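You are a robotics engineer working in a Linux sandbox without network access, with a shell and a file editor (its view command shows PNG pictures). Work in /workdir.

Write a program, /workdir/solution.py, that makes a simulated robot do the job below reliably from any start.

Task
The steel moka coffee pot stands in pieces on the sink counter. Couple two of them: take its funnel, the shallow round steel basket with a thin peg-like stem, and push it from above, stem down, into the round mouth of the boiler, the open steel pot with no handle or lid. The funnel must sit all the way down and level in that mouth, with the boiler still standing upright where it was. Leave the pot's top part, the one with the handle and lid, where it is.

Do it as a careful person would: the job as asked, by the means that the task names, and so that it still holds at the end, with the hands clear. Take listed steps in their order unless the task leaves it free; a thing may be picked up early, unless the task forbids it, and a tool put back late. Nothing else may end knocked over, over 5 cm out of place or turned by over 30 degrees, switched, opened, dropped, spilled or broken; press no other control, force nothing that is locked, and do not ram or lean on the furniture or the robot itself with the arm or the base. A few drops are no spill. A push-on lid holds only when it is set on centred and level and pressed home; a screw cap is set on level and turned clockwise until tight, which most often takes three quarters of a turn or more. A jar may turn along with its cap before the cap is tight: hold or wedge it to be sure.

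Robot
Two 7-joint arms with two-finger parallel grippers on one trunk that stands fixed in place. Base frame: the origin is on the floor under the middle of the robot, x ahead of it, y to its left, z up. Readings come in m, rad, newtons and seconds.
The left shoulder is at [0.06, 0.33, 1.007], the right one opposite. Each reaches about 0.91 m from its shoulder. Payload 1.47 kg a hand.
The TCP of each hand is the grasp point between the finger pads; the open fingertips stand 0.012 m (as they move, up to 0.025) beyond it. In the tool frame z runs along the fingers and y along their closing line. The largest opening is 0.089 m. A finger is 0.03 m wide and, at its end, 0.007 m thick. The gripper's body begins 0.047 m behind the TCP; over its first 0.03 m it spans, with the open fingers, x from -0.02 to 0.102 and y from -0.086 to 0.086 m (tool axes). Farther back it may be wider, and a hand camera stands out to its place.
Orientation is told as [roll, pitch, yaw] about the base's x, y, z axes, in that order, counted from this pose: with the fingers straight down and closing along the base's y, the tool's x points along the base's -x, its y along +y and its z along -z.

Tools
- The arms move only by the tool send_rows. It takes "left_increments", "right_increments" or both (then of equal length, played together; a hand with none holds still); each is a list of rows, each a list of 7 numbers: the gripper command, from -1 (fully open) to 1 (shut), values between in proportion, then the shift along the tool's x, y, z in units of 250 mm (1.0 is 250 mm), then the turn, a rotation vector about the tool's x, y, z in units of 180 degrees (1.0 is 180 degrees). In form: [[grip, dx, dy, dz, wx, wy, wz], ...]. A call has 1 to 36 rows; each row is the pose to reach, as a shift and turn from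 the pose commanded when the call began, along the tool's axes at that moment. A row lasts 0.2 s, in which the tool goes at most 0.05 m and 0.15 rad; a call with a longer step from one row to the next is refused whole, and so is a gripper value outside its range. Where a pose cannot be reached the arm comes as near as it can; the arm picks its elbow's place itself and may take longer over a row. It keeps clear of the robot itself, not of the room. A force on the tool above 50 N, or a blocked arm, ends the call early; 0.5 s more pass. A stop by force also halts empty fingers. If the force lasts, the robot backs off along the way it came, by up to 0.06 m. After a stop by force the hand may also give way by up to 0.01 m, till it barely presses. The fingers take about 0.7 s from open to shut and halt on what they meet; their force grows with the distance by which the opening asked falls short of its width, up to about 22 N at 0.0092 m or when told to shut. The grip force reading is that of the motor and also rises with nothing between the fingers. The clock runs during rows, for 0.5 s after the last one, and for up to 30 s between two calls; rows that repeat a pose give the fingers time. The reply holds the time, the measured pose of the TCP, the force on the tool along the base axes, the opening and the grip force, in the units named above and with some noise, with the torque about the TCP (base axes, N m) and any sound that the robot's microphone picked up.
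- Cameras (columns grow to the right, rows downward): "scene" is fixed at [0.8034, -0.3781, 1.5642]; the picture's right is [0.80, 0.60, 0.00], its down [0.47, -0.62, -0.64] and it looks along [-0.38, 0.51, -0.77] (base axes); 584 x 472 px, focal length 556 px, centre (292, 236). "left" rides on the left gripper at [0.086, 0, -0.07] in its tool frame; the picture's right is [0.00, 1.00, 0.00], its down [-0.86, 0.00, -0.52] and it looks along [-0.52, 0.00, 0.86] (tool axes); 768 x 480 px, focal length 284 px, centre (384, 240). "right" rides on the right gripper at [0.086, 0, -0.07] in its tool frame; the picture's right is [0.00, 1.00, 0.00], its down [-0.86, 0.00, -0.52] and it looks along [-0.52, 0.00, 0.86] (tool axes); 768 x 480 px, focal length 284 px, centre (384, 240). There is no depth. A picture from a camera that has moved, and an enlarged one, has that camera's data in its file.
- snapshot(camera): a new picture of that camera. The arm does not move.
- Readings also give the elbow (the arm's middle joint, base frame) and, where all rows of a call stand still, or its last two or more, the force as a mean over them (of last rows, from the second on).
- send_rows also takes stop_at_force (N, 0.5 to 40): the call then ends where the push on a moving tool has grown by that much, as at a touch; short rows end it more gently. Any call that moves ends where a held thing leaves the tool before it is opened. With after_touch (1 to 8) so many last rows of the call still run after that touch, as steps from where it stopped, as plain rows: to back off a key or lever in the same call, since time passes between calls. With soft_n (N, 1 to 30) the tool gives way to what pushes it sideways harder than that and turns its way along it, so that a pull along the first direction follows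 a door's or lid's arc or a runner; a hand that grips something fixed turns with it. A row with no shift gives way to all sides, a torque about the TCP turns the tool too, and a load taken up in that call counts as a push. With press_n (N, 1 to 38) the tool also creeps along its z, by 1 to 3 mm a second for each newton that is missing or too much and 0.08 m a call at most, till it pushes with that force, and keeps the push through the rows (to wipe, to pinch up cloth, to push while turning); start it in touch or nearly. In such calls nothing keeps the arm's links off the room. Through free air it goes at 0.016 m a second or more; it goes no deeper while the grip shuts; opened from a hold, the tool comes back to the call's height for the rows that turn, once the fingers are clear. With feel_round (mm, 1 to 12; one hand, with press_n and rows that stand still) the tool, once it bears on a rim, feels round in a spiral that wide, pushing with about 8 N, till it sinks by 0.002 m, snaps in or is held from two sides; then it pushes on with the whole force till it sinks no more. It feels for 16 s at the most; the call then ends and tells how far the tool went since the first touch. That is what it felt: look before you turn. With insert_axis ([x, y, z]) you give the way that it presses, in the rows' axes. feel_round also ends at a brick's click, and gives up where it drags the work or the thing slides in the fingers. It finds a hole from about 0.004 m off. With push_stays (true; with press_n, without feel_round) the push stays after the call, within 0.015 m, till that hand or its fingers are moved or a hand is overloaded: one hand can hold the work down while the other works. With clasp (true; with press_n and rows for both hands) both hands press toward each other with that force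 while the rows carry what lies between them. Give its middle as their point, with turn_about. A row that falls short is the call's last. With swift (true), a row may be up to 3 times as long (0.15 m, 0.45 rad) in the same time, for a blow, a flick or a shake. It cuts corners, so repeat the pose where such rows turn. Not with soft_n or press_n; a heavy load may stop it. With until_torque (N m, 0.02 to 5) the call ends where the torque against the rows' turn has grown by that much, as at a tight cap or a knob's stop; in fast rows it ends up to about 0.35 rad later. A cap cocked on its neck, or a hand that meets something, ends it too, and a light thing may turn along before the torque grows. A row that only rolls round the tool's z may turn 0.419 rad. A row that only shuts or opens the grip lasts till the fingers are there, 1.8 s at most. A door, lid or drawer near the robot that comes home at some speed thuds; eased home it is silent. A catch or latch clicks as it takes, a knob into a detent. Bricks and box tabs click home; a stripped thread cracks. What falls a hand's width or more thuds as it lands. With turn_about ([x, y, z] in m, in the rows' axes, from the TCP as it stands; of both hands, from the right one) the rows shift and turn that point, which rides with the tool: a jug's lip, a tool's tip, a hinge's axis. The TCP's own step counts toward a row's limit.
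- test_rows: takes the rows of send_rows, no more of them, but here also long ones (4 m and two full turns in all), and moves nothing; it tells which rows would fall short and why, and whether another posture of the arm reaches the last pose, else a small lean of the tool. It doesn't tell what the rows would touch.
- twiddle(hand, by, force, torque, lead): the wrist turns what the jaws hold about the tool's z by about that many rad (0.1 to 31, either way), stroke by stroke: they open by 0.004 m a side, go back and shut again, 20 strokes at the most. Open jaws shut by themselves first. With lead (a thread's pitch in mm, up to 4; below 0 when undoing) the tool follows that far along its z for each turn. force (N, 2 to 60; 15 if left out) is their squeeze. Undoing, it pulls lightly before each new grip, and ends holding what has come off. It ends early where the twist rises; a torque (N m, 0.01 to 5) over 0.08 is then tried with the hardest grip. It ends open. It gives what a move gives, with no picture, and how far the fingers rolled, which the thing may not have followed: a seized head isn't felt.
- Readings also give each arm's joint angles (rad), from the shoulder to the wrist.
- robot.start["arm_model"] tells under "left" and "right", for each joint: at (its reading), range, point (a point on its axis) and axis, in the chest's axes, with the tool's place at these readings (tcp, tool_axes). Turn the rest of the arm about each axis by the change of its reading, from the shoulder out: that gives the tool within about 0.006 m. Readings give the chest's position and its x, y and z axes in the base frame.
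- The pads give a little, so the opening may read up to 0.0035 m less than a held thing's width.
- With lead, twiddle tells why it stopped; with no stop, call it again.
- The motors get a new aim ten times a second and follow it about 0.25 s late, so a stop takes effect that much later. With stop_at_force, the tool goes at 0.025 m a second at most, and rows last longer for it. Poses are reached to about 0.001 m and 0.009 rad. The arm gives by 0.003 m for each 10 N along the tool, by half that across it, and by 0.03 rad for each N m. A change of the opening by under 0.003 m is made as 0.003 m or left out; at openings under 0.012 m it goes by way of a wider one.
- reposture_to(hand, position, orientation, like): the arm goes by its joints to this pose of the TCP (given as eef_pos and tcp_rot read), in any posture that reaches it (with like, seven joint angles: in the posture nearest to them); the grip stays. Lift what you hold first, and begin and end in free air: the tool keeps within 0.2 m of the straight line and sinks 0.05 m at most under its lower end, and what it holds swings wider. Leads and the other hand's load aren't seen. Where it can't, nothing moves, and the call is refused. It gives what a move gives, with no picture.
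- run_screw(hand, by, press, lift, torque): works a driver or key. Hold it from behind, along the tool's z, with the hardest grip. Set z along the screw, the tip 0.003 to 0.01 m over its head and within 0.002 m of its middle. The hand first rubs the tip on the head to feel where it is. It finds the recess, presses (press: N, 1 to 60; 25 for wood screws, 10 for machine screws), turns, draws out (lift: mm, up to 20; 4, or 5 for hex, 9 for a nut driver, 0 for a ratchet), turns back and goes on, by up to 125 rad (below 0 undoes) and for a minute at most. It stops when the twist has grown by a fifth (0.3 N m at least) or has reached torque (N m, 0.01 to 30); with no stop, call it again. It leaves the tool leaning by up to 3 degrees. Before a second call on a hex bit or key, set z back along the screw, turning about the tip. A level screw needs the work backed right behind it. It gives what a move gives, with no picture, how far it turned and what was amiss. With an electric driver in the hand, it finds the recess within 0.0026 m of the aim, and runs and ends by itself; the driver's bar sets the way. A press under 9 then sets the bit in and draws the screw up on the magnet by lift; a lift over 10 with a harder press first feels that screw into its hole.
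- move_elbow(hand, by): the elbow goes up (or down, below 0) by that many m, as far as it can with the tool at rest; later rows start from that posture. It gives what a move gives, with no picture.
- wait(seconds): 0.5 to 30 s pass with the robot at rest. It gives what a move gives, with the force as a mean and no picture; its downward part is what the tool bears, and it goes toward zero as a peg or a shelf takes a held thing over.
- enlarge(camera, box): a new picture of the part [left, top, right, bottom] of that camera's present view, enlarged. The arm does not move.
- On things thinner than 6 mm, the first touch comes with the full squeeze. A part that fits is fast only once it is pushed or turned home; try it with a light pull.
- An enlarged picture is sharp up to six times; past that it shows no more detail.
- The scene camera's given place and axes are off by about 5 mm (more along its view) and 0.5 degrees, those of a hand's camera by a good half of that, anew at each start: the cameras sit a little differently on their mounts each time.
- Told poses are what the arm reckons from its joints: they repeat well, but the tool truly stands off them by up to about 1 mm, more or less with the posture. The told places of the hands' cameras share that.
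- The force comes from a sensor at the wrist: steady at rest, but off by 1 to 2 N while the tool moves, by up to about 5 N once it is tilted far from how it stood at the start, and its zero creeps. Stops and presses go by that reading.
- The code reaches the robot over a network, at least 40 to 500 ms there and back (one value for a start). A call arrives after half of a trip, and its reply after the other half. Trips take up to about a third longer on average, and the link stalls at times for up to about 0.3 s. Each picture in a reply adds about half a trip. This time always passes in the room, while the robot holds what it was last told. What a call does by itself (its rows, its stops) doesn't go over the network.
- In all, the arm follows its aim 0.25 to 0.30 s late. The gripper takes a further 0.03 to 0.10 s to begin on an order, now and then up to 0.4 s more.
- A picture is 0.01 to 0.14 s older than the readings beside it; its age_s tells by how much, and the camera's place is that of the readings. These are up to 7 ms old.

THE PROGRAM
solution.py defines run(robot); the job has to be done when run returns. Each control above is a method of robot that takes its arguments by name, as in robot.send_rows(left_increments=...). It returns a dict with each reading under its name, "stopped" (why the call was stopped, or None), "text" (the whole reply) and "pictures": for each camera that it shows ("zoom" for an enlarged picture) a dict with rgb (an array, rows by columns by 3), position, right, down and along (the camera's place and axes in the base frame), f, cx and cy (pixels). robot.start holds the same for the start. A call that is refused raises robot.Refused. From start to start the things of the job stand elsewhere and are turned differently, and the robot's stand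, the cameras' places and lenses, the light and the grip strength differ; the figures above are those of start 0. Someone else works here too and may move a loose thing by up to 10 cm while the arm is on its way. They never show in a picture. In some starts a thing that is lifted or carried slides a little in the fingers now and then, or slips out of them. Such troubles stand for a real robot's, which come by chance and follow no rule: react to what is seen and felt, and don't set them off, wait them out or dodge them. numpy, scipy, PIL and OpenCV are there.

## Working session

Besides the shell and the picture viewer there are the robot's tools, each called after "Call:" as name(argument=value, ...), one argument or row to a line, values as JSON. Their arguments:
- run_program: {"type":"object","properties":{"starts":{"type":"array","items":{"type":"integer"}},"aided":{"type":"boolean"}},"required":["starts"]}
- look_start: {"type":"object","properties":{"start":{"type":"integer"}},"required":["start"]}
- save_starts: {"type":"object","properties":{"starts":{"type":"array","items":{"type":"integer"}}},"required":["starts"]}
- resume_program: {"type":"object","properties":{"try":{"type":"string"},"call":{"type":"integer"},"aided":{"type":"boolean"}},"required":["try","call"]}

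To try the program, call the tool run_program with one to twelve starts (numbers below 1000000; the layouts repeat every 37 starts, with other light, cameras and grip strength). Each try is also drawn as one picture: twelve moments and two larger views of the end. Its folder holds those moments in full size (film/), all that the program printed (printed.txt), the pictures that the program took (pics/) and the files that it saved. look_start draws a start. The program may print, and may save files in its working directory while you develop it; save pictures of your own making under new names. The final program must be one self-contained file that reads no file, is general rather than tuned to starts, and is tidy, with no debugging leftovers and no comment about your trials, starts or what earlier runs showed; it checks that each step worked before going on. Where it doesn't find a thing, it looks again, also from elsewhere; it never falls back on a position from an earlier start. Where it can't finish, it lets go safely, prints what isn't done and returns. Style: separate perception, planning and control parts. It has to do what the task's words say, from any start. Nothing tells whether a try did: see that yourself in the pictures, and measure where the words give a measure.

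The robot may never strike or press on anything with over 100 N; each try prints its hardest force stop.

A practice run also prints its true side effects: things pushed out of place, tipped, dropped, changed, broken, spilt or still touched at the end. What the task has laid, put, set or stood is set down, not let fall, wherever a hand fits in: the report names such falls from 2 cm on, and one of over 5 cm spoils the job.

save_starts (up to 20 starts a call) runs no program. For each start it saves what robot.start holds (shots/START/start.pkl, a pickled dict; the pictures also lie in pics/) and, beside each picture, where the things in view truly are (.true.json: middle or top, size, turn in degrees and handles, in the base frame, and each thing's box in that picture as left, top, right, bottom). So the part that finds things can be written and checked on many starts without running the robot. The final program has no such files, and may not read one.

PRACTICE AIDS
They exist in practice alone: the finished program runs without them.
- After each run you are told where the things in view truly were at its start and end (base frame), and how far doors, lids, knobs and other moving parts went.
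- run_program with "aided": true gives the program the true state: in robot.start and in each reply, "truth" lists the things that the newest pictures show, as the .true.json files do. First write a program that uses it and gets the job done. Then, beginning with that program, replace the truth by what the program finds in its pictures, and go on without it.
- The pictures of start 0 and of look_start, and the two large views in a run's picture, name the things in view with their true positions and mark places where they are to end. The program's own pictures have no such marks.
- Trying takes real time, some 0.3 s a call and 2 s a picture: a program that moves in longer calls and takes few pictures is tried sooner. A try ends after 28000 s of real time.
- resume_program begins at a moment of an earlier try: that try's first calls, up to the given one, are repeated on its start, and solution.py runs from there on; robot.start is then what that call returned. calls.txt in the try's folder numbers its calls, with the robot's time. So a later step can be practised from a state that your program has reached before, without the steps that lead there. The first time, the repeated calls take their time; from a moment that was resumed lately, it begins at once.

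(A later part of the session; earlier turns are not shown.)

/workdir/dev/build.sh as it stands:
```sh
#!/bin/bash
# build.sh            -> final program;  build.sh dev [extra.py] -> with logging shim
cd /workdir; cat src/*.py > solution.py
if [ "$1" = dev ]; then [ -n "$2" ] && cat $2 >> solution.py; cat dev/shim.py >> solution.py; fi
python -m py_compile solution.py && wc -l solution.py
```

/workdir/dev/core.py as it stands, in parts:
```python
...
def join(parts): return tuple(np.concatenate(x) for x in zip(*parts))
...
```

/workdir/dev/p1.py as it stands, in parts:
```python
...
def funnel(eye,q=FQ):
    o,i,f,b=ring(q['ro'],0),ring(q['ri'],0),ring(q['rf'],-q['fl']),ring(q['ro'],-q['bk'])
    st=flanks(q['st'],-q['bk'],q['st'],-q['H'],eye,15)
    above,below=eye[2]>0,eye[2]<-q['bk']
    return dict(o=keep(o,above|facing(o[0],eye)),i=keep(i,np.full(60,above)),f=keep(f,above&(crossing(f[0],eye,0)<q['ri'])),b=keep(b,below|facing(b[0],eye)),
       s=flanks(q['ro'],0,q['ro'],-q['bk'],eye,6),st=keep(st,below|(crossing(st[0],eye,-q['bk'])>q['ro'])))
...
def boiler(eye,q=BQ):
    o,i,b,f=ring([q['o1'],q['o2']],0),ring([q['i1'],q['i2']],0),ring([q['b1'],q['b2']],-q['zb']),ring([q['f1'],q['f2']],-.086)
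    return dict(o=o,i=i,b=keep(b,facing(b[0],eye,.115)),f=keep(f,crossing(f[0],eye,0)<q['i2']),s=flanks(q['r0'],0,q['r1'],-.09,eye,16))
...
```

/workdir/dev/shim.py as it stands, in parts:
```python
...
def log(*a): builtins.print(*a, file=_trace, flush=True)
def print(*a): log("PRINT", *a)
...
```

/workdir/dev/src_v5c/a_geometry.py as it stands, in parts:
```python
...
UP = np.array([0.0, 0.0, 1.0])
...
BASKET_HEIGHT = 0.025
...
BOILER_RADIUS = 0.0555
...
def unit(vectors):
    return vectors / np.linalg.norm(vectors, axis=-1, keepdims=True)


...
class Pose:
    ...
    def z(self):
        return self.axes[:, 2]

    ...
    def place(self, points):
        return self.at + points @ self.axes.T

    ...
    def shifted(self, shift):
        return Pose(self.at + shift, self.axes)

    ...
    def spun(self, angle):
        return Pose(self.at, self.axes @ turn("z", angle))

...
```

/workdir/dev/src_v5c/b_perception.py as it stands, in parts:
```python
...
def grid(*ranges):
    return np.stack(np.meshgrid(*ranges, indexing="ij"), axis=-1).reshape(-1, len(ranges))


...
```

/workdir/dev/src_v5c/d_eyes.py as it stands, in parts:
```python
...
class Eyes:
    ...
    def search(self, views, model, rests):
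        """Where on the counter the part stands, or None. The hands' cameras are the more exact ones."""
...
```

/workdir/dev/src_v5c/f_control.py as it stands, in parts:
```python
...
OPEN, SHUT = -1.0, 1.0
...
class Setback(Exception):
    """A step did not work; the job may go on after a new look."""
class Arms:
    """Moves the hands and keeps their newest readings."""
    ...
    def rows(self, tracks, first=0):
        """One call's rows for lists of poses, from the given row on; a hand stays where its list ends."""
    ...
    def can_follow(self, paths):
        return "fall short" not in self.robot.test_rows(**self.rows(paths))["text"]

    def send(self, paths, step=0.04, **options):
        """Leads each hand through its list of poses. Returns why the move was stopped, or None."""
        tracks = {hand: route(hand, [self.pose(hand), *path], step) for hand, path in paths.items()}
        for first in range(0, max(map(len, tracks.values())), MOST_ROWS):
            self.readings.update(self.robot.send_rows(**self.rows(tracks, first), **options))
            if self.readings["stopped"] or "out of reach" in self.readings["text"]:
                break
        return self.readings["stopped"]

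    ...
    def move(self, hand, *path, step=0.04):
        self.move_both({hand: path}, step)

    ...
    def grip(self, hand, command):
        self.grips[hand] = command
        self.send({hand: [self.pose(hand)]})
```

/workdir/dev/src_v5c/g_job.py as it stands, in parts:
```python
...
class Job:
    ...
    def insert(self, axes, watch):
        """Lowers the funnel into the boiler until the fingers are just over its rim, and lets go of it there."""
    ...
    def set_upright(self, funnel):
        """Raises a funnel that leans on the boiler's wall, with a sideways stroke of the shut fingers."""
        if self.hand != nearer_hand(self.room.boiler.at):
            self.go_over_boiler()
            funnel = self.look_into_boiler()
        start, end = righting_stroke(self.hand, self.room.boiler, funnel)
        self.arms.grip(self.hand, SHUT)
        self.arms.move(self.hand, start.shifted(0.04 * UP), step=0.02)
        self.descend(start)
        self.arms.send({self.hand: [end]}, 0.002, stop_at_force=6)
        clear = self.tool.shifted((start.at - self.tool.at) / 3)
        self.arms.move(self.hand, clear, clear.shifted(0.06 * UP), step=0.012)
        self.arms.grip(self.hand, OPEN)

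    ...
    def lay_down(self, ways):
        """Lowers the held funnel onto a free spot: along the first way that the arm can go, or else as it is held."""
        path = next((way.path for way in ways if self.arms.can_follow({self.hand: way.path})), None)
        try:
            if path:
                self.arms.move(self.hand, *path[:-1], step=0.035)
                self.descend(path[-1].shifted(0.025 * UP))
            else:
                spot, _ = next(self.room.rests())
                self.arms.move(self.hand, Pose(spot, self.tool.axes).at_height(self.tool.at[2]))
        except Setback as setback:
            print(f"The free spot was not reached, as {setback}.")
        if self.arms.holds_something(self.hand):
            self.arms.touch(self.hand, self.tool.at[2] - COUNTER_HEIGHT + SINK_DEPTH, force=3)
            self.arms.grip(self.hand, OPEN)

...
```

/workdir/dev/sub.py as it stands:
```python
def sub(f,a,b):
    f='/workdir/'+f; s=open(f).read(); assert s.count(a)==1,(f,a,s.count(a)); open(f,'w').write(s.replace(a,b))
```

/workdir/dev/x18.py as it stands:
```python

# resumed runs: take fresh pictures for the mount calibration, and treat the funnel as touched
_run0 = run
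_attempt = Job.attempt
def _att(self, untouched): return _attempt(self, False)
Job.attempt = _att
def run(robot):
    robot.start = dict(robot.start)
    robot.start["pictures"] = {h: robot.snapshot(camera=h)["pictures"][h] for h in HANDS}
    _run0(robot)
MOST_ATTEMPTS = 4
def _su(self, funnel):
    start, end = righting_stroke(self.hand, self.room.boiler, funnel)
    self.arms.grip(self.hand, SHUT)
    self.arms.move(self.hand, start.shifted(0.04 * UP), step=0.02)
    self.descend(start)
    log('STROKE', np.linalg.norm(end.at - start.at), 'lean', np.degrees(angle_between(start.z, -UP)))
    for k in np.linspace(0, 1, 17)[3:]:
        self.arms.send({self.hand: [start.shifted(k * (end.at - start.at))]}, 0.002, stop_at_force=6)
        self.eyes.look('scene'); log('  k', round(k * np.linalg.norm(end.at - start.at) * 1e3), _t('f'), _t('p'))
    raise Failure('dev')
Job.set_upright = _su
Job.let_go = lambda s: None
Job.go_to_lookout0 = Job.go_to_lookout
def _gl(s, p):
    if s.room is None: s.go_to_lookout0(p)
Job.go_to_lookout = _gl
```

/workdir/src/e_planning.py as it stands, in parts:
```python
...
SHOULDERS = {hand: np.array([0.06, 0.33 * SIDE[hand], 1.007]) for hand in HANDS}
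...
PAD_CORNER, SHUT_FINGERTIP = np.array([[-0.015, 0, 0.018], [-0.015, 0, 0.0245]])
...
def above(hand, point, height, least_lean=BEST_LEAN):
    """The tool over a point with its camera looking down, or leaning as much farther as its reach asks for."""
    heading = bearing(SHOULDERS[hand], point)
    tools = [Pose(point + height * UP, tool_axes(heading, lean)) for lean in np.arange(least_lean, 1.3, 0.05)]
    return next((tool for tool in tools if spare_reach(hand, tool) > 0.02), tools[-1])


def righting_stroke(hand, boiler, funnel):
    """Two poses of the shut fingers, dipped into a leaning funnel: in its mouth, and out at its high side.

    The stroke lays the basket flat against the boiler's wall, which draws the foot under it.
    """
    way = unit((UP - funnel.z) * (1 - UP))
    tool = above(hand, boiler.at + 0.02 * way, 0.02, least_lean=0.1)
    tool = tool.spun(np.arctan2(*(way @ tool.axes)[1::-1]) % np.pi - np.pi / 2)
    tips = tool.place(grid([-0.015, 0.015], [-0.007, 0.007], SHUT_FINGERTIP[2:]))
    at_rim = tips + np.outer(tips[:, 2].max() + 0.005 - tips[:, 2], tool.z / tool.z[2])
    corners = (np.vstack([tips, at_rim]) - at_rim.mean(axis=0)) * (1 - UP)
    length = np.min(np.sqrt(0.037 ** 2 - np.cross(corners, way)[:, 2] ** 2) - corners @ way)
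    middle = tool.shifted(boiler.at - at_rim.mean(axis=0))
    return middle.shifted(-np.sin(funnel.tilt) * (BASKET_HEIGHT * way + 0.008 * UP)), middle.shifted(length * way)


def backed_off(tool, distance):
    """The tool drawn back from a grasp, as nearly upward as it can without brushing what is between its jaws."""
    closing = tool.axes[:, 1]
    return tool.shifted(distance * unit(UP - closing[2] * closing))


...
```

```bash
cd /workdir && sed -n '/INJECTED/,$p' runs/049_start1025/trace.txt | cut -c1-200 | sed -n 14,26p; sed -n 48,54p runs/049_start1025/calls.txt | cut -c1-400; sed -n '/INJECTED/,$p' runs/049_start1024/trace.txt | cut -c1-170 | sed -n 16,22p
```

```text
47 t=57.6 r 1 [ 0.3602 -0.4999  1.2014] F [0.0, 0.1, 0.2] w 0.0889 0.0 f[0.704, 0.046, 0.897] t15 p[0.708, 0.045, 0.895] t0  
48 t=59.0 l 3 [0.7084 0.0459 1.0136] F [-0.2, 0.0, -0.2] w 0.0889 0.0 f[0.704, 0.046, 0.897] t15 p[0.708, 0.045, 0.895] t0  
    49 see left boiler 0.94 [0.7071 0.0455 0.9376] tilt 0.0 err [-0.9  0.5 -2.4]
    49 see left funnel 0.74 [0.7131 0.0454 0.9375] tilt 13.3 err [-0.7  0.7 -1.4]
50 t=63.1 l 1 [0.7084 0.0458 1.014 ] F [-0.2, 0.2, -0.2] w 0.0 23.0 f[0.704, 0.046, 0.897] t15 p[0.708, 0.045, 0.895] t0  
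51 t=65.9 l 11 [0.7009 0.0511 0.9937] F [-0.2, 0.4, -0.2] w 0.0 22.5 f[0.704, 0.046, 0.897] t15 p[0.708, 0.045, 0.895] t0  
PRINT Looking again, as the left hand fell short of its aim.
52 t=66.7 l 1 [0.7007 0.0509 0.9936] F [0.0, 0.3, -0.1] w 0.0 22.6 f[0.704, 0.046, 0.897] t15 p[0.708, 0.045, 0.895] t0  
53 t=68.2 l 4 [0.6739 0.0604 1.0588] F [-0.1, 0.3, -0.3] w 0.0 22.7 f[0.704, 0.046, 0.897] t15 p[0.708, 0.045, 0.895] t0  
54 t=69.6 l 1 [0.674  0.0604 1.0591] F [0.0, 0.2, 0.0] w 0.0889 0.1 f[0.704, 0.046, 0.897] t15 p[0.708, 0.045, 0.895] t0  
55 t=73.1 l 14 [0.4195 0.2503 1.1797] F [-0.3, -0.1, -0.2] w 0.0889 0.0 f[0.704, 0.046, 0.897] t15 p[0.708, 0.045, 0.895] t0  
55 t=73.1 r 14 [ 0.4205 -0.2503  1.1802] F [0.2, -0.1, 0.1] w 0.0889 0.0 f[0.704, 0.046, 0.897] t15 p[0.708, 0.045, 0.895] t0  
    59 see left boiler 0.9 [0.7093 0.0449 0.9406] tilt 0.0 err [ 1.3 -0.1  0.6]
48 59.0 s send_rows
49 59.0 s snapshot
50 63.1 s send_rows
51 65.9 s send_rows
52 66.7 s send_rows
53 68.2 s send_rows
54 69.6 s send_rows
    49 see right boiler 1.02 [ 0.6469 -0.1328  0.9406] tilt 0.0 err [-0.1  1.2  0.6]
    49 see right funnel 0.78 [ 0.6264 -0.1289  0.913 ] tilt 52.2 err [0.7 1.5 1.7]
50 t=72.5 r 1 [ 0.6472 -0.1329  1.017 ] F [-0.3, -0.1, 0.5] w 0.0 12.9 f[0.659, -0.137, 0.885] t52 p[0.647, -0.134, 0.895] t0  
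51 t=75.2 r 9 [ 0.6256 -0.1296  0.992 ] F [-0.3, 0.3, 0.2] w 0.0 13.0 f[0.659, -0.137, 0.885] t52 p[0.647, -0.134, 0.895] t0  
52 t=77.7 r 8 [ 0.6259 -0.1299  0.9518] F [-0.6, -0.1, 0.2] w 0.0 13.1 f[0.659, -0.137, 0.885] t52 p[0.647, -0.134, 0.895] t0  
53 t=80.9 r 24 [ 0.6435 -0.1316  0.9594] F [-0.9, -0.2, 0.7] w 0.0 12.9 f[0.663, -0.137, 0.889] t44 p[0.647, -0.134, 0.895] t0 stopped in row 11 (right hand): the force o
54 t=83.7 r 10 [ 0.6372 -0.1307  1.0166] F [0.0, 0.0, 0.3] w 0.0 12.8 f[0.659, -0.137, 0.885] t52 p[0.647, -0.134, 0.895] t0  
```

```bash
cd /workdir && python - <<'E'
import sys; sys.path.insert(0,'dev')
from sub import sub
s=open('src/e_planning.py').read()
a=s.index('def righting_stroke'); b=s.index('def backed_off')
s=s[:a]+'''def righting_strokes(hand, boiler, funnel):
    """Paths of the shut fingers from above, into the mouth of a leaning funnel and out to its high side.

    The stroke lays the basket flat against the boiler's wall, which draws the foot under it. It rises with the rim.
    """
    way = unit((UP - funnel.z) * (1 - UP))
    for lean in (0.1, 0.25, 0.4, 0.55):
        tool = above(hand, boiler.at + 0.02 * way, 0.02, least_lean=lean)
        tool = tool.spun(np.arctan2(*(way @ tool.axes)[1::-1]) % np.pi - np.pi / 2)
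        tips = tool.place(grid([-0.015, 0.015], [-0.007, 0.007], SHUT_FINGERTIP[2:]))
        at_rim = tips + np.outer(tips[:, 2].max() + 0.005 - tips[:, 2], tool.z / tool.z[2])
        corners = (np.vstack([tips, at_rim]) - at_rim.mean(axis=0)) * (1 - UP)
        length = np.min(np.sqrt(0.037 ** 2 - np.cross(corners, way)[:, 2] ** 2) - corners @ way)
        middle = tool.shifted(boiler.at - at_rim.mean(axis=0))
        start = middle.shifted(-np.sin(funnel.tilt) * (BASKET_HEIGHT * way + 0.018 * UP))
        yield [start.shifted(0.05 * UP), start, middle.shifted(length * way)]


'''+s[b:]
open('src/e_planning.py','w').write(s)
sub('src/g_job.py','''        start, end = righting_stroke(self.hand, self.room.boiler, funnel)
        self.arms.grip(self.hand, SHUT)
        self.arms.move(self.hand, start.shifted(0.04 * UP), step=0.02)
''','''        path = self.arms.first_possible(self.hand, righting_strokes(self.hand, self.room.boiler, funnel))
        if path is None:
            raise Setback("the hand cannot reach into the boiler")
        over, start, end = path
        self.arms.grip(self.hand, SHUT)
        self.arms.move(self.hand, over, step=0.02)
''')
sub('src/g_job.py','''        path = next((way.path for way in ways if self.arms.can_follow({self.hand: way.path})), None)
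''','''        path = self.arms.first_possible(self.hand, (way.path for way in ways))
''')
sub('src/f_control.py','''    def send(self''','''    def first_possible(self, hand, paths):
        return next((path for path in paths if self.can_follow({hand: path})), None)

    def send(self''')
E
cat dev/x17.py > dev/x18.py; cat >> dev/x18.py <<'E'
def _cf(self, paths):
    t = self.robot.test_rows(**self.rows(paths))["text"]; log('TEST', t[:400].replace('\n', ' ')); return "fall short" not in t
Arms.can_follow = _cf
E
dev/build.sh dev dev/x18.py; grep -A3 INJECTED runs/049_start1025/trace.txt | cut -c1-60
```

```text
1242 solution.py
PRINT Looking again, as INJECTED DROP.
34 t=42.8 l 2 [0.7029 0.0628 1.0601] F [-0.1, 0.2, -0.4] w 0
35 t=43.6 l 1 [0.7029 0.0629 1.0596] F [-0.1, 0.1, -0.3] w 0
36 t=47.1 l 10 [0.4219 0.2504 1.1814] F [0.0, 0.0, -0.5] w 0
```

Call:
resume_program(
  try="049_start1025",
  call=36,
  aided=true,
)

```text
start 1025: the program ran to its end; ended at 127 s after 55 calls; force stops 0; side effects: none; picture: runs/050_start1025/film.png
truly, at the start (base frame, m): moka funnel middle [0.708, 0.238, 0.893], turned 41.0 degrees; sponge middle [0.631, -0.329, 0.87]
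truly, at the end (base frame, m): moka funnel middle [0.701, 0.048, 0.897], turned 48.0 degrees; sponge middle [0.631, -0.329, 0.87]; moka lid middle [0.8, -0.25, 0.976], turned to -0.0 degrees (shut 0.0, open 100.0)
truly, parts that move: moka lid turns from 0 (shut) to 100 (open) degrees: -0 at the start, -0 to -0 on the way, -0 at the end; kettle lid turns from 0 (shut) to 82 (open) degrees: -0 at the start, -0 to -0 on the way, -0 at the end; kettle switch turns from 0 (shut) to 14 (open) degrees: 0 at the start, 0 to 0 on the way, 0 at the end; sink tap turns from 0 (shut) to 120 (open) degrees: 0 at the start, 0 to 0 on the way, 0 at the end; gas bottle valve turns from 0 (shut) to 90 (open) degrees: 90 at the start, 90 to 90 on the way, 90 at the end
```

```bash
cd /workdir && cut -c1-420 runs/050_start1025/trace.txt | grep -v "see scene" | tail -n +11 | head -50
```

```text
15 t=60.0 l 3 [0.7082 0.0438 1.0139] F [0.0, 0.3, 0.1] w 0.0889 0.1 f[0.704, 0.046, 0.897] t15 p[0.708, 0.045, 0.895] t0  
    16 see left boiler 0.93 [0.7077 0.0459 0.9375] tilt 0.0 err [-0.3  0.9 -2.5]
    16 see left funnel 0.74 [0.7135 0.0456 0.9375] tilt 13.0 err [-0.1  1.  -1.4]
TEST every row is in reach
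18 t=63.2 l 1 [0.7083 0.0444 1.0136] F [0.0, 0.3, -0.1] w 0.0 22.5 f[0.704, 0.046, 0.897] t15 p[0.708, 0.045, 0.895] t0  
19 t=66.3 l 11 [0.6982 0.0519 1.0021] F [0.0, 0.2, 0.1] w 0.0 22.6 f[0.704, 0.046, 0.897] t15 p[0.708, 0.045, 0.895] t0  
PRINT Looking again, as the left hand fell short of its aim.
20 t=67.1 l 1 [0.6982 0.0517 1.0021] F [0.2, 0.2, 0.0] w 0.0 22.5 f[0.704, 0.046, 0.897] t15 p[0.708, 0.045, 0.895] t0  
21 t=69.0 l 6 [0.6758 0.0603 1.0598] F [0.1, 0.0, -0.3] w 0.0 22.5 f[0.704, 0.046, 0.897] t15 p[0.708, 0.045, 0.895] t0  
22 t=70.0 l 1 [0.6741 0.0608 1.0603] F [0.1, 0.2, 0.1] w 0.0889 0.1 f[0.704, 0.046, 0.897] t15 p[0.708, 0.045, 0.895] t0  
23 t=73.5 l 14 [0.4199 0.2504 1.1799] F [-0.3, 0.0, -0.2] w 0.0889 0.1 f[0.704, 0.046, 0.897] t15 p[0.708, 0.045, 0.895] t0  
23 t=73.5 r 14 [ 0.4197 -0.2494  1.1801] F [0.2, 0.2, 0.2] w 0.0889 0.1 f[0.704, 0.046, 0.897] t15 p[0.708, 0.045, 0.895] t0  
    27 see left boiler 0.9 [0.71   0.0448 0.9404] tilt 0.0 err [ 2.  -0.2  0.4]
    28 see right boiler 0.77 [0.7077 0.0451 0.9351] tilt 0.0 err [-0.3  0.1 -4.9]
30 t=79.9 l 10 [0.7094 0.0447 1.0626] F [0.0, 0.2, -0.1] w 0.0889 0.1 f[0.704, 0.046, 0.897] t15 p[0.708, 0.045, 0.895] t0  
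30 t=79.9 r 10 [ 0.36   -0.5005  1.1995] F [0.4, -0.1, 0.4] w 0.0889 0.1 f[0.704, 0.046, 0.897] t15 p[0.708, 0.045, 0.895] t0  
    32 see left boiler 0.95 [0.7079 0.0452 0.9382] tilt 0.0 err [-0.1  0.2 -1.8]
    33 see left funnel 0.82 [0.7143 0.0446 0.9381] tilt 14.4 err [-0.3  0.2 -0.5]
34 t=83.7 l 1 [0.7082 0.0455 1.0565] F [0.0, 0.3, -0.3] w 0.0889 0.0 f[0.704, 0.046, 0.897] t15 p[0.708, 0.045, 0.895] t0  
34 t=83.7 r 1 [ 0.3595 -0.4995  1.2003] F [0.5, 0.2, 0.1] w 0.0889 0.1 f[0.704, 0.046, 0.897] t15 p[0.708, 0.045, 0.895] t0  
35 t=84.9 l 3 [0.7082 0.0445 1.0136] F [-0.1, 0.0, -0.1] w 0.0889 0.1 f[0.704, 0.046, 0.897] t15 p[0.708, 0.045, 0.895] t0  
    36 see left boiler 0.95 [0.7072 0.0451 0.9371] tilt 0.0 err [-0.8  0.1 -2.9]
    36 see left funnel 0.71 [0.7133 0.0447 0.937 ] tilt 13.6 err [-0.7  0.2 -1.8]
TEST left hand would fall short: row 1 (row 1: the arm is stretched; short by 0.001 m and 0.07 rad; another posture of the arm reaches the last pose)
TEST every row is in reach
39 t=88.3 l 1 [0.7083 0.0445 1.0128] F [-0.2, 0.0, -0.3] w 0.0 22.5 f[0.704, 0.046, 0.897] t15 p[0.708, 0.045, 0.895] t0  
40 t=91.2 l 11 [0.7097 0.0469 0.9989] F [-0.1, 0.6, 0.1] w 0.0 22.7 f[0.704, 0.046, 0.897] t15 p[0.708, 0.045, 0.895] t0  
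41 t=94.8 l 11 [0.7091 0.0444 0.9507] F [0.0, 0.0, -0.1] w 0.0 22.6 f[0.704, 0.046, 0.897] t15 p[0.708, 0.045, 0.895] t0  
42 t=98.8 l 17 [0.6781 0.0516 0.9529] F [1.9, 0.1, 0.5] w 0.0 22.5 f[0.698, 0.05, 0.899] t1 p[0.704, 0.05, 0.898] t3  
43 t=101.7 l 10 [0.6879 0.0495 1.0116] F [-0.1, 0.0, -0.3] w 0.0 22.7 f[0.701, 0.048, 0.897] t2 p[0.706, 0.049, 0.895] t0  
44 t=103.1 l 1 [0.6878 0.0492 1.0116] F [0.1, 0.1, -0.1] w 0.0889 0.2 f[0.701, 0.048, 0.897] t2 p[0.706, 0.049, 0.895] t0  
45 t=106.3 l 12 [0.7073 0.0455 1.012 ] F [-0.1, -0.1, -0.3] w 0.0889 0.0 f[0.701, 0.048, 0.897] t2 p[0.706, 0.049, 0.895] t0  
    46 see left boiler 0.84 [0.7053 0.0491 0.9376] tilt 0.0 err [-0.7  0.1 -2.4]
    46 see left funnel 0.8 [0.7019 0.0492 0.9376] tilt 3.6 err [-1.6  0.1 -2.4]
47 t=109.3 l 1 [0.7073 0.0454 1.0118] F [0.0, 0.1, -0.2] w 0.0 22.7 f[0.701, 0.048, 0.897] t2 p[0.706, 0.049, 0.895] t0  
48 t=110.6 l 3 [0.7005 0.0499 0.9862] F [0.1, 0.0, -0.1] w 0.0 22.4 f[0.701, 0.048, 0.897] t2 p[0.706, 0.049, 0.895] t0  
49 t=116.4 l 28 [0.7004 0.0493 0.944 ] F [-0.1, 0.2, 0.8] w 0.0 22.5 f[0.701, 0.047, 0.897] t3 p[0.706, 0.049, 0.895] t0 stopped in row 26 (left hand): the force on the tool changed by as much as was asked; the  
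50 t=117.4 l 2 [0.697  0.0485 0.944 ] F [1.3, 0.2, 2.0] w 0.0 23.0 f[0.701, 0.048, 0.897] t2 p[0.706, 0.049, 0.895] t0  
51 t=118.9 l 4 [0.6966 0.0479 1.0053] F [-0.2, 0.3, -0.1] w 0.0 22.8 f[0.701, 0.048, 0.897] t2 p[0.706, 0.049, 0.895] t0  
52 t=120.3 l 1 [0.6969 0.0476 1.0049] F [-0.1, 0.0, -0.3] w 0.0889 0.0 f[0.701, 0.048, 0.897] t2 p[0.706, 0.049, 0.895] t0  
53 t=121.3 l 2 [0.7052 0.0489 1.0126] F [-0.1, -0.1, -0.2] w 0.0889 0.0 f[0.701, 0.048, 0.897] t2 p[0.706, 0.049, 0.895] t0  
    54 see left boiler 0.87 [0.7055 0.0493 0.9373] tilt 0.0 err [-0.5  0.3 -2.7]
    54 see left funnel 0.79 [0.7022 0.0494 0.9373] tilt 4.0 err [-1.4 -0.  -2.6]
PRINT The funnel sits all the way down and level in the boiler.
55 t=126.7 l 10 [0.4205 0.2496 1.1806] F [-0.3, -0.1, -0.3] w 0.0889 0.0 f[0.701, 0.048, 0.897] t2 p[0.706, 0.049, 0.895] t0  
55 t=126.7 r 10 [ 0.4192 -0.2508  1.1805] F [0.5, 0.1, 0.2] w 0.0889 0.1 f[0.701, 0.048, 0.897] t2 p[0.706, 0.049, 0.895] t0  
END f[0.701, 0.048, 0.897] t2 p[0.706, 0.049, 0.895] t0
```

```bash
cd /workdir && python - <<'E'
import sys; sys.path.insert(0,'dev')
from sub import sub
sub('src/e_planning.py','''    for lean in (0.1, 0.25, 0.4, 0.55):
        tool = above(hand, boiler.at + 0.02 * way, 0.02, least_lean=lean)
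''','''    far_rim = boiler.at + BOILER_RADIUS * unit(boiler.at - SHOULDERS[hand])
    for lean in (0.1, 0.25, 0.4, 0.55):
        tool = above(hand, far_rim, 0.02, least_lean=lean)
''')
E
rm -rf dev/src_v5c; cp -r src dev/src_v5c; for f in x9 x10 x11 x6; do echo "--- $f"; cat dev/$f.py; done
```

```text
--- x9

SAVE = False
_pick = Job.pick
def _shove(self, funnel, plan):
    Job.pick = _pick
    arms, hand, b = self.arms, self.hand, self.room.boiler.at; home = self.tool
    s = arms.robot.start; rng = np.random.default_rng(int(abs(s["left_eef_pos"][0] * 1e4 + s["right_eef_pos"][2] * 1e6)))
    d = rng.choice([0.006, 0.02, 0.05]); log("SHOVE", d)
    t = Pose(np.array([b[0] - 0.085, b[1], 0.895]), tool_axes(0, np.radians(55)))
    arms.grip(hand, SHUT); arms.send({hand: [t.at_height(1.06), t]}, 0.02)
    arms.send({hand: [t.shifted([0.012 + d, 0, 0])]}, 0.004); arms.send({hand: [t, t.at_height(1.06), home]}, 0.02); arms.grip(hand, OPEN)
    return _pick(self, funnel, plan)
Job.pick = _shove
--- x10

SAVE = False
_grip = Arms.grip
_lined = Job.is_lined_up
_insert = Job.insert
def _ins(self, axes, watch):
    arms = self.arms; s = arms.robot.start
    rng = np.random.default_rng(int(abs(s["left_eef_pos"][0] * 1e4 + s["right_eef_pos"][2] * 1e6)))
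    def grip(a, hand, command):
        if command == OPEN:
            Arms.grip = _grip
            f = self.tool @ self.held; h = rng.uniform(0, 6.28); t = np.radians(rng.uniform(3.5, 5.5)); log("CROOKED", np.degrees(h), np.degrees(t))
            R = Rotation.from_rotvec(t * np.array([np.cos(h), np.sin(h), 0])).as_matrix(); c = f.at - 0.02 * UP
            a.send({hand: [self.tool.shifted(0.003 * UP), Pose(c + R @ (self.tool.at - c) + 0.003 * UP, R @ self.tool.axes)]}, 0.003)
        _grip(a, hand, command)
    Arms.grip = grip
    try: _insert(self, axes, watch)
    finally: Arms.grip = _grip
Job.insert = _ins
--- x11

SAVE = True
_survey = Job.survey
def _moved(self, untouched):
    Job.survey = _survey
    f = _survey(self, untouched)
    s = self.arms.robot.start
    rng = np.random.default_rng(int(abs(s["left_eef_pos"][0] * 1e4 + s["right_eef_pos"][2] * 1e6)))
    for _ in range(200):
        a, r = rng.uniform(0, 2 * np.pi), rng.uniform(0.025, 0.1)
        g = f.shifted(r * np.array([np.cos(a), np.sin(a), 0]))
        rel = g.at - self.room.sink
        if flat_distance(g.at, self.room.boiler.at) > 0.12 and -0.15 < rel[0] < 0.15 and rel[1] < -0.19:
            print("INJECTED offset", np.round(g.at - f.at, 3))
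            return g
    return f
Job.survey = _moved
--- x6

SAVE = True
_insert = Job.insert
def _drop(self, *a):
    Job.insert = _insert
    arms = self.arms; s = arms.robot.start
    rng = np.random.default_rng(int(abs(s["left_eef_pos"][0] * 1e4 + s["right_eef_pos"][2] * 1e6)))
    t = self.tool; at = t.at * [1, 1, 0]; u = rng.random()
    if self.hand == "left" and u < 0.4: at = (self.room.sink + [rng.uniform(-.09, .05), rng.uniform(-.14, -.0), 0]) * [1, 1, 0]
    elif u > .75: at = (at + self.room.boiler.at * [1, 1, 0]) / 2
    arms.send({self.hand: [t.shifted(at - t.at * [1, 1, 0]), Pose(at + (0.95 + (rng.uniform(0.01, .1) if u < .75 else .1)) * UP, Rotation.from_rotvec(rng.normal(0, .15, 3)).as_matrix() @ t.axes)]})
    arms.grip(self.hand, OPEN); arms.robot.wait(seconds=2)
    raise Setback("INJECTED DROP")
Job.insert = _drop
```

```bash
cd /workdir && python - <<'E'
srcs={k:open(f'dev/{k}.py').read() for k in ('x9','x10','x11','x16')}
open('dev/x20.py','w').write("\n_SRC = %r\n"%srcs+'''
_run20 = run
MOST_ATTEMPTS = 10
def run(robot):
    s = robot.start
    k = list(_SRC)[int(abs(s["left_eef_pos"][1] * 1e4 + s["right_eef_pos"][0] * 1e4)) % 4]
    log("MODE", k); exec(_SRC[k].replace("SAVE = True", ""), globals())
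    _run20(robot)
''')
E
dev/build.sh dev dev/x20.py
```

```text
1239 solution.py
```

Call:
run_program(
  starts=[1036,1037,1038,1039,1040,1041,1043,1044,1045,1046,1047,1048],
  aided=true,
)

```text
start 1036: the program ran to its end; ended at 136 s after 79 calls; force stops 0; side effects: none; picture: runs/051_start1036/film.png
truly, at the start (base frame, m): moka funnel middle [0.673, 0.134, 0.893], turned -71.0 degrees; moka pot top [0.673, -0.131, 0.854], turned -10.0 degrees; moka pot middle [0.673, -0.131, 0.895], turned -10.0 degrees
truly, at the end (base frame, m): moka funnel middle [0.674, -0.131, 0.897], turned -95.0 degrees; sponge middle [0.581, -0.429, 0.87]; moka lid middle [0.75, -0.35, 0.976], turned to -0.0 degrees (shut 0.0, open 100.0); moka pot middle [0.673, -0.131, 0.895], turned -10.0 degrees
truly, parts that move: moka lid turns from 0 (shut) to 100 (open) degrees: -0 at the start, -0 to -0 on the way, -0 at the end; kettle lid turns from 0 (shut) to 82 (open) degrees: -0 at the start, -0 to -0 on the way, -0 at the end; kettle switch turns from 0 (shut) to 14 (open) degrees: 0 at the start, 0 to 0 on the way, 0 at the end; sink tap turns from 0 (shut) to 120 (open) degrees: 0 at the start, 0 to 0 on the way, 0 at the end

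start 1037: the program ran to its end; ended at 88 s after 56 calls; force stops 0; side effects: none; picture: runs/051_start1037/film.png
truly, at the start (base frame, m): moka funnel middle [0.73, -0.053, 0.893], turned 158.0 degrees; moka pot top [0.708, -0.226, 0.854], turned 131.0 degrees; moka pot middle [0.708, -0.226, 0.895], turned 131.0 degrees; sponge middle [0.631, -0.479, 0.87]; moka lid middle [0.8, -0.4, 0.976], turned to -0.0 degrees (shut 0.0, open 100.0)
truly, at the end (base frame, m): moka funnel middle [0.702, -0.238, 0.897], turned 154.0 degrees; moka pot middle [0.706, -0.234, 0.895], turned 128.0 degrees; sponge middle [0.631, -0.479, 0.87]
truly, parts that move: moka lid turns from 0 (shut) to 100 (open) degrees: -0 at the start, -0 to -0 on the way, -0 at the end; kettle switch turns from 0 (shut) to 14 (open) degrees: 0 at the start, 0 to 0 on the way, 0 at the end

start 1038: the program ran to its end; ended at 66 s after 46 calls; force stops 0; side effects: none; picture: runs/051_start1038/film.png
truly, at the start (base frame, m): moka funnel middle [0.727, 0.081, 0.893], turned -41.0 degrees; front right burner knob middle [0.496, 0.885, 0.785], turned to 0.0 degrees (shut 0.0, open 160.0); burner cap middle [0.635, 0.95, 0.877], turned -90.0 degrees
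truly, at the end (base frame, m): moka funnel middle [0.765, -0.225, 0.897], turned -58.0 degrees; moka pot top [0.764, -0.222, 0.854], turned 1.0 degrees; sponge middle [0.631, -0.479, 0.87]
truly, parts that move: front right burner knob turns from 0 (shut) to 160 (open) degrees: 0 at the start, 0 to 0 on the way, 0 at the end; kettle lid turns from 0 (shut) to 82 (open) degrees: -0 at the start, -0 to -0 on the way, -0 at the end; moka lid turns from 0 (shut) to 100 (open) degrees: -0 at the start, -0 to -0 on the way, -0 at the end; kettle switch turns from 0 (shut) to 14 (open) degrees: 0 at the start, 0 to 0 on the way, 0 at the end; sink tap turns from 0 (shut) to 120 (open) degrees: 0 at the start, 0 to 0 on the way, 0 at the end

start 1039: the program ran to its end; ended at 199 s after 115 calls; force stops 0; side effects: none; picture: runs/051_start1039/film.png
truly, at the start (base frame, m): moka funnel middle [0.677, -0.013, 0.893], turned -144.0 degrees; moka pot middle [0.614, -0.172, 0.895], turned 13.0 degrees
truly, at the end (base frame, m): moka funnel middle [0.641, -0.174, 0.897], turned -149.0 degrees; moka pot top [0.64, -0.173, 0.854], turned 17.0 degrees; moka pot middle [0.64, -0.173, 0.895], turned 17.0 degrees; moka lid middle [0.7, -0.45, 0.976], turned to -0.0 degrees (shut 0.0, open 100.0); kettle lid middle [0.834, -0.228, 1.065], turned to -0.0 degrees (shut 0.0, open 82.0); sponge middle [0.531, -0.529, 0.87]
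truly, parts that move: moka lid turns from 0 (shut) to 100 (open) degrees: -0 at the start, -0 to -0 on the way, -0 at the end; kettle lid turns from 0 (shut) to 82 (open) degrees: -0 at the start, -0 to -0 on the way, -0 at the end; kettle switch turns from 0 (shut) to 14 (open) degrees: 0 at the start, 0 to 0 on the way, 0 at the end; sink tap turns from 0 (shut) to 120 (open) degrees: 0 at the start, 0 to 0 on the way, 0 at the end

start 1040: the program ran to its end; ended at 178 s after 105 calls; force stops 0; side effects: none; picture: runs/051_start1040/film.png
truly, at the start (base frame, m): moka funnel middle [0.907, 0.181, 0.893], turned -90.0 degrees; moka pot middle [0.743, 0.029, 0.895], turned -179.0 degrees
truly, at the end (base frame, m): moka funnel middle [0.755, 0.029, 0.897], turned -98.0 degrees; sponge middle [0.631, -0.329, 0.87]; moka lid middle [0.8, -0.25, 0.976], turned to -0.0 degrees (shut 0.0, open 100.0)
truly, parts that move: moka lid turns from 0 (shut) to 100 (open) degrees: -0 at the start, -0 to -0 on the way, -0 at the end; kettle lid turns from 0 (shut) to 82 (open) degrees: -0 at the start, -0 to -0 on the way, -0 at the end; kettle switch turns from 0 (shut) to 14 (open) degrees: 0 at the start, 0 to 0 on the way, 0 at the end; sink tap turns from 0 (shut) to 120 (open) degrees: 0 at the start, 0 to 0 on the way, 0 at the end

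start 1041: the program ran to its end; ended at 218 s after 121 calls; force stops 0; side effects: none; picture: runs/051_start1041/film.png
truly, at the start (base frame, m): moka funnel middle [0.805, 0.235, 0.893], turned 177.0 degrees; moka pot middle [0.713, 0.004, 0.895], turned 117.0 degrees
truly, at the end (base frame, m): moka funnel middle [0.722, 0.001, 0.897], turned 139.0 degrees; sponge middle [0.631, -0.379, 0.87]; moka lid middle [0.8, -0.3, 0.976], turned to -0.0 degrees (shut 0.0, open 100.0)
truly, parts that move: moka lid turns from 0 (shut) to 100 (open) degrees: -0 at the start, -0 to -0 on the way, -0 at the end; kettle lid turns from 0 (shut) to 82 (open) degrees: -0 at the start, -0 to -0 on the way, -0 at the end; kettle switch turns from 0 (shut) to 14 (open) degrees: 0 at the start, 0 to 0 on the way, 0 at the end

start 1043: the program ran to its end; ended at 118 s after 79 calls; force stops 0; side effects: none; picture: runs/051_start1043/film.png
truly, at the start (base frame, m): moka funnel middle [0.739, 0.084, 0.893], turned 70.0 degrees; moka pot middle [0.664, -0.11, 0.895], turned -29.0 degrees
truly, at the end (base frame, m): moka funnel middle [0.663, -0.112, 0.897], turned 58.0 degrees; moka pot middle [0.664, -0.11, 0.895], turned -29.0 degrees; moka lid middle [0.75, -0.4, 0.976], turned to -0.0 degrees (shut 0.0, open 100.0); sponge middle [0.581, -0.479, 0.87]
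truly, parts that move: moka lid turns from 0 (shut) to 100 (open) degrees: -0 at the start, -0 to -0 on the way, -0 at the end; kettle lid turns from 0 (shut) to 82 (open) degrees: -0 at the start, -0 to -0 on the way, -0 at the end; kettle switch turns from 0 (shut) to 14 (open) degrees: 0 at the start, 0 to 0 on the way, 0 at the end; sink tap turns from 0 (shut) to 120 (open) degrees: 0 at the start, 0 to 0 on the way, 0 at the end

start 1044: the program ran to its end; ended at 132 s after 79 calls; force stops 0; side effects: none; picture: runs/051_start1044/film.png
truly, at the start (base frame, m): moka funnel middle [0.844, 0.137, 0.893], turned 31.0 degrees; moka pot middle [0.663, -0.128, 0.895], turned -136.0 degrees
truly, at the end (base frame, m): moka funnel middle [0.661, -0.13, 0.897], turned 11.0 degrees; sponge middle [0.581, -0.429, 0.87]; moka lid middle [0.75, -0.35, 0.976], turned to -0.0 degrees (shut 0.0, open 100.0); moka pot middle [0.663, -0.128, 0.895], turned -136.0 degrees
truly, parts that move: moka lid turns from 0 (shut) to 100 (open) degrees: -0 at the start, -0 to -0 on the way, -0 at the end; kettle lid turns from 0 (shut) to 82 (open) degrees: -0 at the start, -0 to -0 on the way, -0 at the end; kettle switch turns from 0 (shut) to 14 (open) degrees: 0 at the start, 0 to 0 on the way, 0 at the end; sink tap turns from 0 (shut) to 120 (open) degrees: 0 at the start, 0 to 0 on the way, 0 at the end

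start 1045: the program ran to its end; ended at 76 s after 47 calls; force stops 0; side effects: none; picture: runs/051_start1045/film.png
truly, at the start (base frame, m): moka funnel middle [0.719, 0.151, 0.893], turned -128.0 degrees; moka pot middle [0.725, -0.094, 0.895], turned 76.0 degrees; sponge middle [0.631, -0.429, 0.87]
truly, at the end (base frame, m): moka funnel middle [0.727, -0.093, 0.897], turned -144.0 degrees; sponge middle [0.631, -0.429, 0.87]; moka lid middle [0.8, -0.35, 0.976], turned to -0.0 degrees (shut 0.0, open 100.0)
truly, parts that move: moka lid turns from 0 (shut) to 100 (open) degrees: -0 at the start, -0 to -0 on the way, -0 at the end; kettle switch turns from 0 (shut) to 14 (open) degrees: 0 at the start, 0 to 0 on the way, 0 at the end

start 1046: the program ran to its end; ended at 119 s after 79 calls; force stops 0; side effects: none; picture: runs/051_start1046/film.png
truly, at the start (base frame, m): moka funnel middle [0.696, 0.177, 0.893], turned -150.0 degrees; moka pot top [0.688, -0.16, 0.854], turned 96.0 degrees; moka pot middle [0.688, -0.16, 0.895], turned 96.0 degrees; sponge middle [0.581, -0.379, 0.87]; moka lid middle [0.75, -0.3, 0.976], turned to -0.0 degrees (shut 0.0, open 100.0); moka top middle [0.775, -0.3, 0.909], turned 0.0 degrees
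truly, at the end (base frame, m): moka funnel middle [0.689, -0.158, 0.897], turned -177.0 degrees; sponge middle [0.581, -0.379, 0.87]; moka lid middle [0.75, -0.3, 0.976], turned to -0.0 degrees (shut 0.0, open 100.0); moka pot middle [0.688, -0.16, 0.895], turned 96.0 degrees; moka top middle [0.775, -0.3, 0.909], turned 0.0 degrees
truly, parts that move: moka lid turns from 0 (shut) to 100 (open) degrees: -0 at the start, -0 to -0 on the way, -0 at the end; kettle lid turns from 0 (shut) to 82 (open) degrees: -0 at the start, -0 to -0 on the way, -0 at the end; kettle switch turns from 0 (shut) to 14 (open) degrees: 0 at the start, 0 to 0 on the way, 0 at the end; sink tap turns from 0 (shut) to 120 (open) degrees: 0 at the start, 0 to 0 on the way, 0 at the end

start 1047: the program ran to its end; ended at 115 s after 79 calls; force stops 0; side effects: none; picture: runs/051_start1047/film.png
truly, at the start (base frame, m): moka funnel middle [0.692, 0.075, 0.893], turned 57.0 degrees; moka pot middle [0.482, -0.035, 0.895], turned 11.0 degrees; kettle lid middle [0.684, -0.178, 1.065], turned to -0.0 degrees (shut 0.0, open 82.0); moka lid middle [0.55, -0.4, 0.976], turned to -0.0 degrees (shut 0.0, open 100.0); electric kettle middle [0.689, -0.205, 0.966], turned -80.0 degrees; sink tap middle [0.703, 0.36, 1.053], turned to 0.0 degrees (shut 0.0, open 120.0); moka top middle [0.575, -0.4, 0.909], turned 0.0 degrees; kettle base middle [0.682, -0.174, 0.862], turned -80.0 degrees; blue cloth middle [0.68, -0.175, 0.851], its own corners [[0.577, -0.275, 0.851], [0.774, -0.28, 0.851], [0.78, -0.082, 0.853], [0.583, -0.076, 0.851]], 100% lying open
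truly, at the end (base frame, m): moka funnel middle [0.482, -0.035, 0.897], turned 32.0 degrees; moka lid middle [0.55, -0.4, 0.976], turned to -0.0 degrees (shut 0.0, open 100.0); kettle lid middle [0.684, -0.178, 1.065], turned to -0.0 degrees (shut 0.0, open 82.0); moka top middle [0.575, -0.4, 0.909], turned 0.0 degrees; electric kettle middle [0.689, -0.205, 0.966], turned -80.0 degrees; moka pot middle [0.482, -0.035, 0.895], turned 11.0 degrees; sponge middle [0.381, -0.479, 0.87]; kettle switch middle [0.702, -0.277, 0.889], turned to 0.0 degrees (shut 0.0, open 14.0); kettle base middle [0.682, -0.174, 0.862], turned -80.0 degrees; blue cloth middle [0.68, -0.175, 0.851], its own corners [[0.577, -0.275, 0.851], [0.774, -0.28, 0.851], [0.78, -0.082, 0.853], [0.583, -0.076, 0.851]], 100% lying open
truly, parts that move: kettle lid turns from 0 (shut) to 82 (open) degrees: -0 at the start, -0 to -0 on the way, -0 at the end; moka lid turns from 0 (shut) to 100 (open) degrees: -0 at the start, -0 to -0 on the way, -0 at the end; sink tap turns from 0 (shut) to 120 (open) degrees: 0 at the start, 0 to 0 on the way, 0 at the end; kettle switch turns from 0 (shut) to 14 (open) degrees: 0 at the start, 0 to 0 on the way, 0 at the end

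start 1048: the program ran to its end; ended at 233 s after 123 calls; force stops 0; side effects: none; picture: runs/051_start1048/film.png
truly, at the start (base frame, m): moka funnel middle [0.665, 0.203, 0.893], turned 180.0 degrees; moka pot middle [0.679, -0.103, 0.895], turned 40.0 degrees; sponge middle [0.581, -0.329, 0.87]; moka lid middle [0.75, -0.25, 0.976], turned to -0.0 degrees (shut 0.0, open 100.0)
truly, at the end (base frame, m): moka funnel middle [0.691, -0.119, 0.897], turned 115.0 degrees; sponge middle [0.581, -0.329, 0.87]; moka lid middle [0.75, -0.25, 0.976], turned to -0.0 degrees (shut 0.0, open 100.0); moka pot middle [0.686, -0.114, 0.895], turned 41.0 degrees; moka top middle [0.775, -0.25, 0.909], turned 0.0 degrees
truly, parts that move: moka lid turns from 0 (shut) to 100 (open) degrees: -0 at the start, -0 to -0 on the way, -0 at the end; kettle switch turns from 0 (shut) to 14 (open) degrees: 0 at the start, 0 to 0 on the way, 0 at the end; kettle lid turns from 0 (shut) to 82 (open) degrees: -0 at the start, -0 to -0 on the way, -0 at the end; sink tap turns from 0 (shut) to 120 (open) degrees: 0 at the start, 0 to 0 on the way, 0 at the end
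```

```bash
cd /workdir; cat > dev/s9.py <<'E'
import sys,re,glob
for d in sorted(glob.glob(f'runs/{sys.argv[1]}_start*')):
    L=open(d+'/trace.txt').read().split('\n'); o=[]; p0=None
    for l in L:
        g=re.search(r'f\[(.*?)\] t(\d+) p\[(.*?)\] t(\d+)',l)
        if l.startswith(('MODE','SHOVE','CROOKED')): o.append(l[:22])
        elif 'PRINT' in l: o.append(l.strip()[6:70].replace('Looking again, as ','> '))
        if g:
            f=[float(x) for x in g[1].split(',')]; p=[float(x) for x in g[3].split(',')]; p0=p0 or p
            if l.startswith('END'): o.append('END t%s off(%d,%d) z%.3f boiler(%d,%d) t%s'%(g[2],round(1e3*(f[0]-p[0])),round(1e3*(f[1]-p[1])),f[2],round(1e3*(p[0]-p0[0])),round(1e3*(p[1]-p0[1])),g[4]))
    print(d[14:],' | '.join(o)[:700])
E
python dev/s9.py 051
```

```text
1036 MODE x11 | INJECTED offset [-0.061 -0.049  0.   ] | > the funnel is not where it was expected. | The funnel sits all the way down and level in the boiler. | END t0 off(1,0) z0.897 boiler(0,0) t0
1037 MODE x10 | CROOKED 186.1449801618 | The funnel sits all the way down and level in the boiler. | END t3 off(-4,-4) z0.897 boiler(-2,-8) t0
1038 MODE x10 | CROOKED 166.8127954066 | The funnel sits all the way down and level in the boiler. | END t0 off(1,-3) z0.897 boiler(0,0) t0
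1039 MODE x9 | SHOVE 0.02 | > the boiler has been moved. | The funnel sits all the way down and level in the boiler. | END t0 off(1,-1) z0.897 boiler(26,-1) t0
1040 MODE x9 | SHOVE 0.006 | > the boiler has been moved. | The funnel sits all the way down and level in the boiler. | END t0 off(2,-1) z0.897 boiler(10,1) t0
1041 MODE x16 | > INJECTED DROP. | Not done: the funnel is not seated in the boiler, as it does not | END t8 off(2,-3) z0.897 boiler(7,0) t0
1043 MODE x11 | INJECTED offset [-0.035 -0.028  0.   ] | > the funnel is not where it was expected. | The funnel sits all the way down and level in the boiler. | END t0 off(-1,-2) z0.897 boiler(0,0) t0
1044 MODE x11 | INJECTED offset [-0.048  0.036  0.   ] | > the funnel is not where it was expected. | The funnel sits all the way down and level in the boiler. | END t1 off(-2,-2) z0.897 boiler(0,0) t0
1045 MODE x10 | CROOKED 310.3510093490 | The funnel sits all the way down and level in the boiler. | END t0 off(2,1) z0.897 boiler(0,0) t0
1046 MODE x11 | INJECTED offset [-0.07   0.028  0.   ] | > the funnel is not where it was expected. | The funnel sits all the way down and level in the boiler. | END t0 off(1,2) z0.897 boiler(0,0) t0
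1047 MODE x11 | INJECTED offset [-0.081  0.014  0.   ] | > the funnel is not where it was expected. | The funnel sits all the way down and level in the boiler. | END t0 off(0,0) z0.897 boiler(0,0) t0
1048 MODE x16 | > a move was stopped: stopped in row 4 (left han | > INJECTED DROP. | The funnel sits all the way down and level in the boiler. | END t5 off(5,-5) z0.897 boiler(7,-11) t0
```

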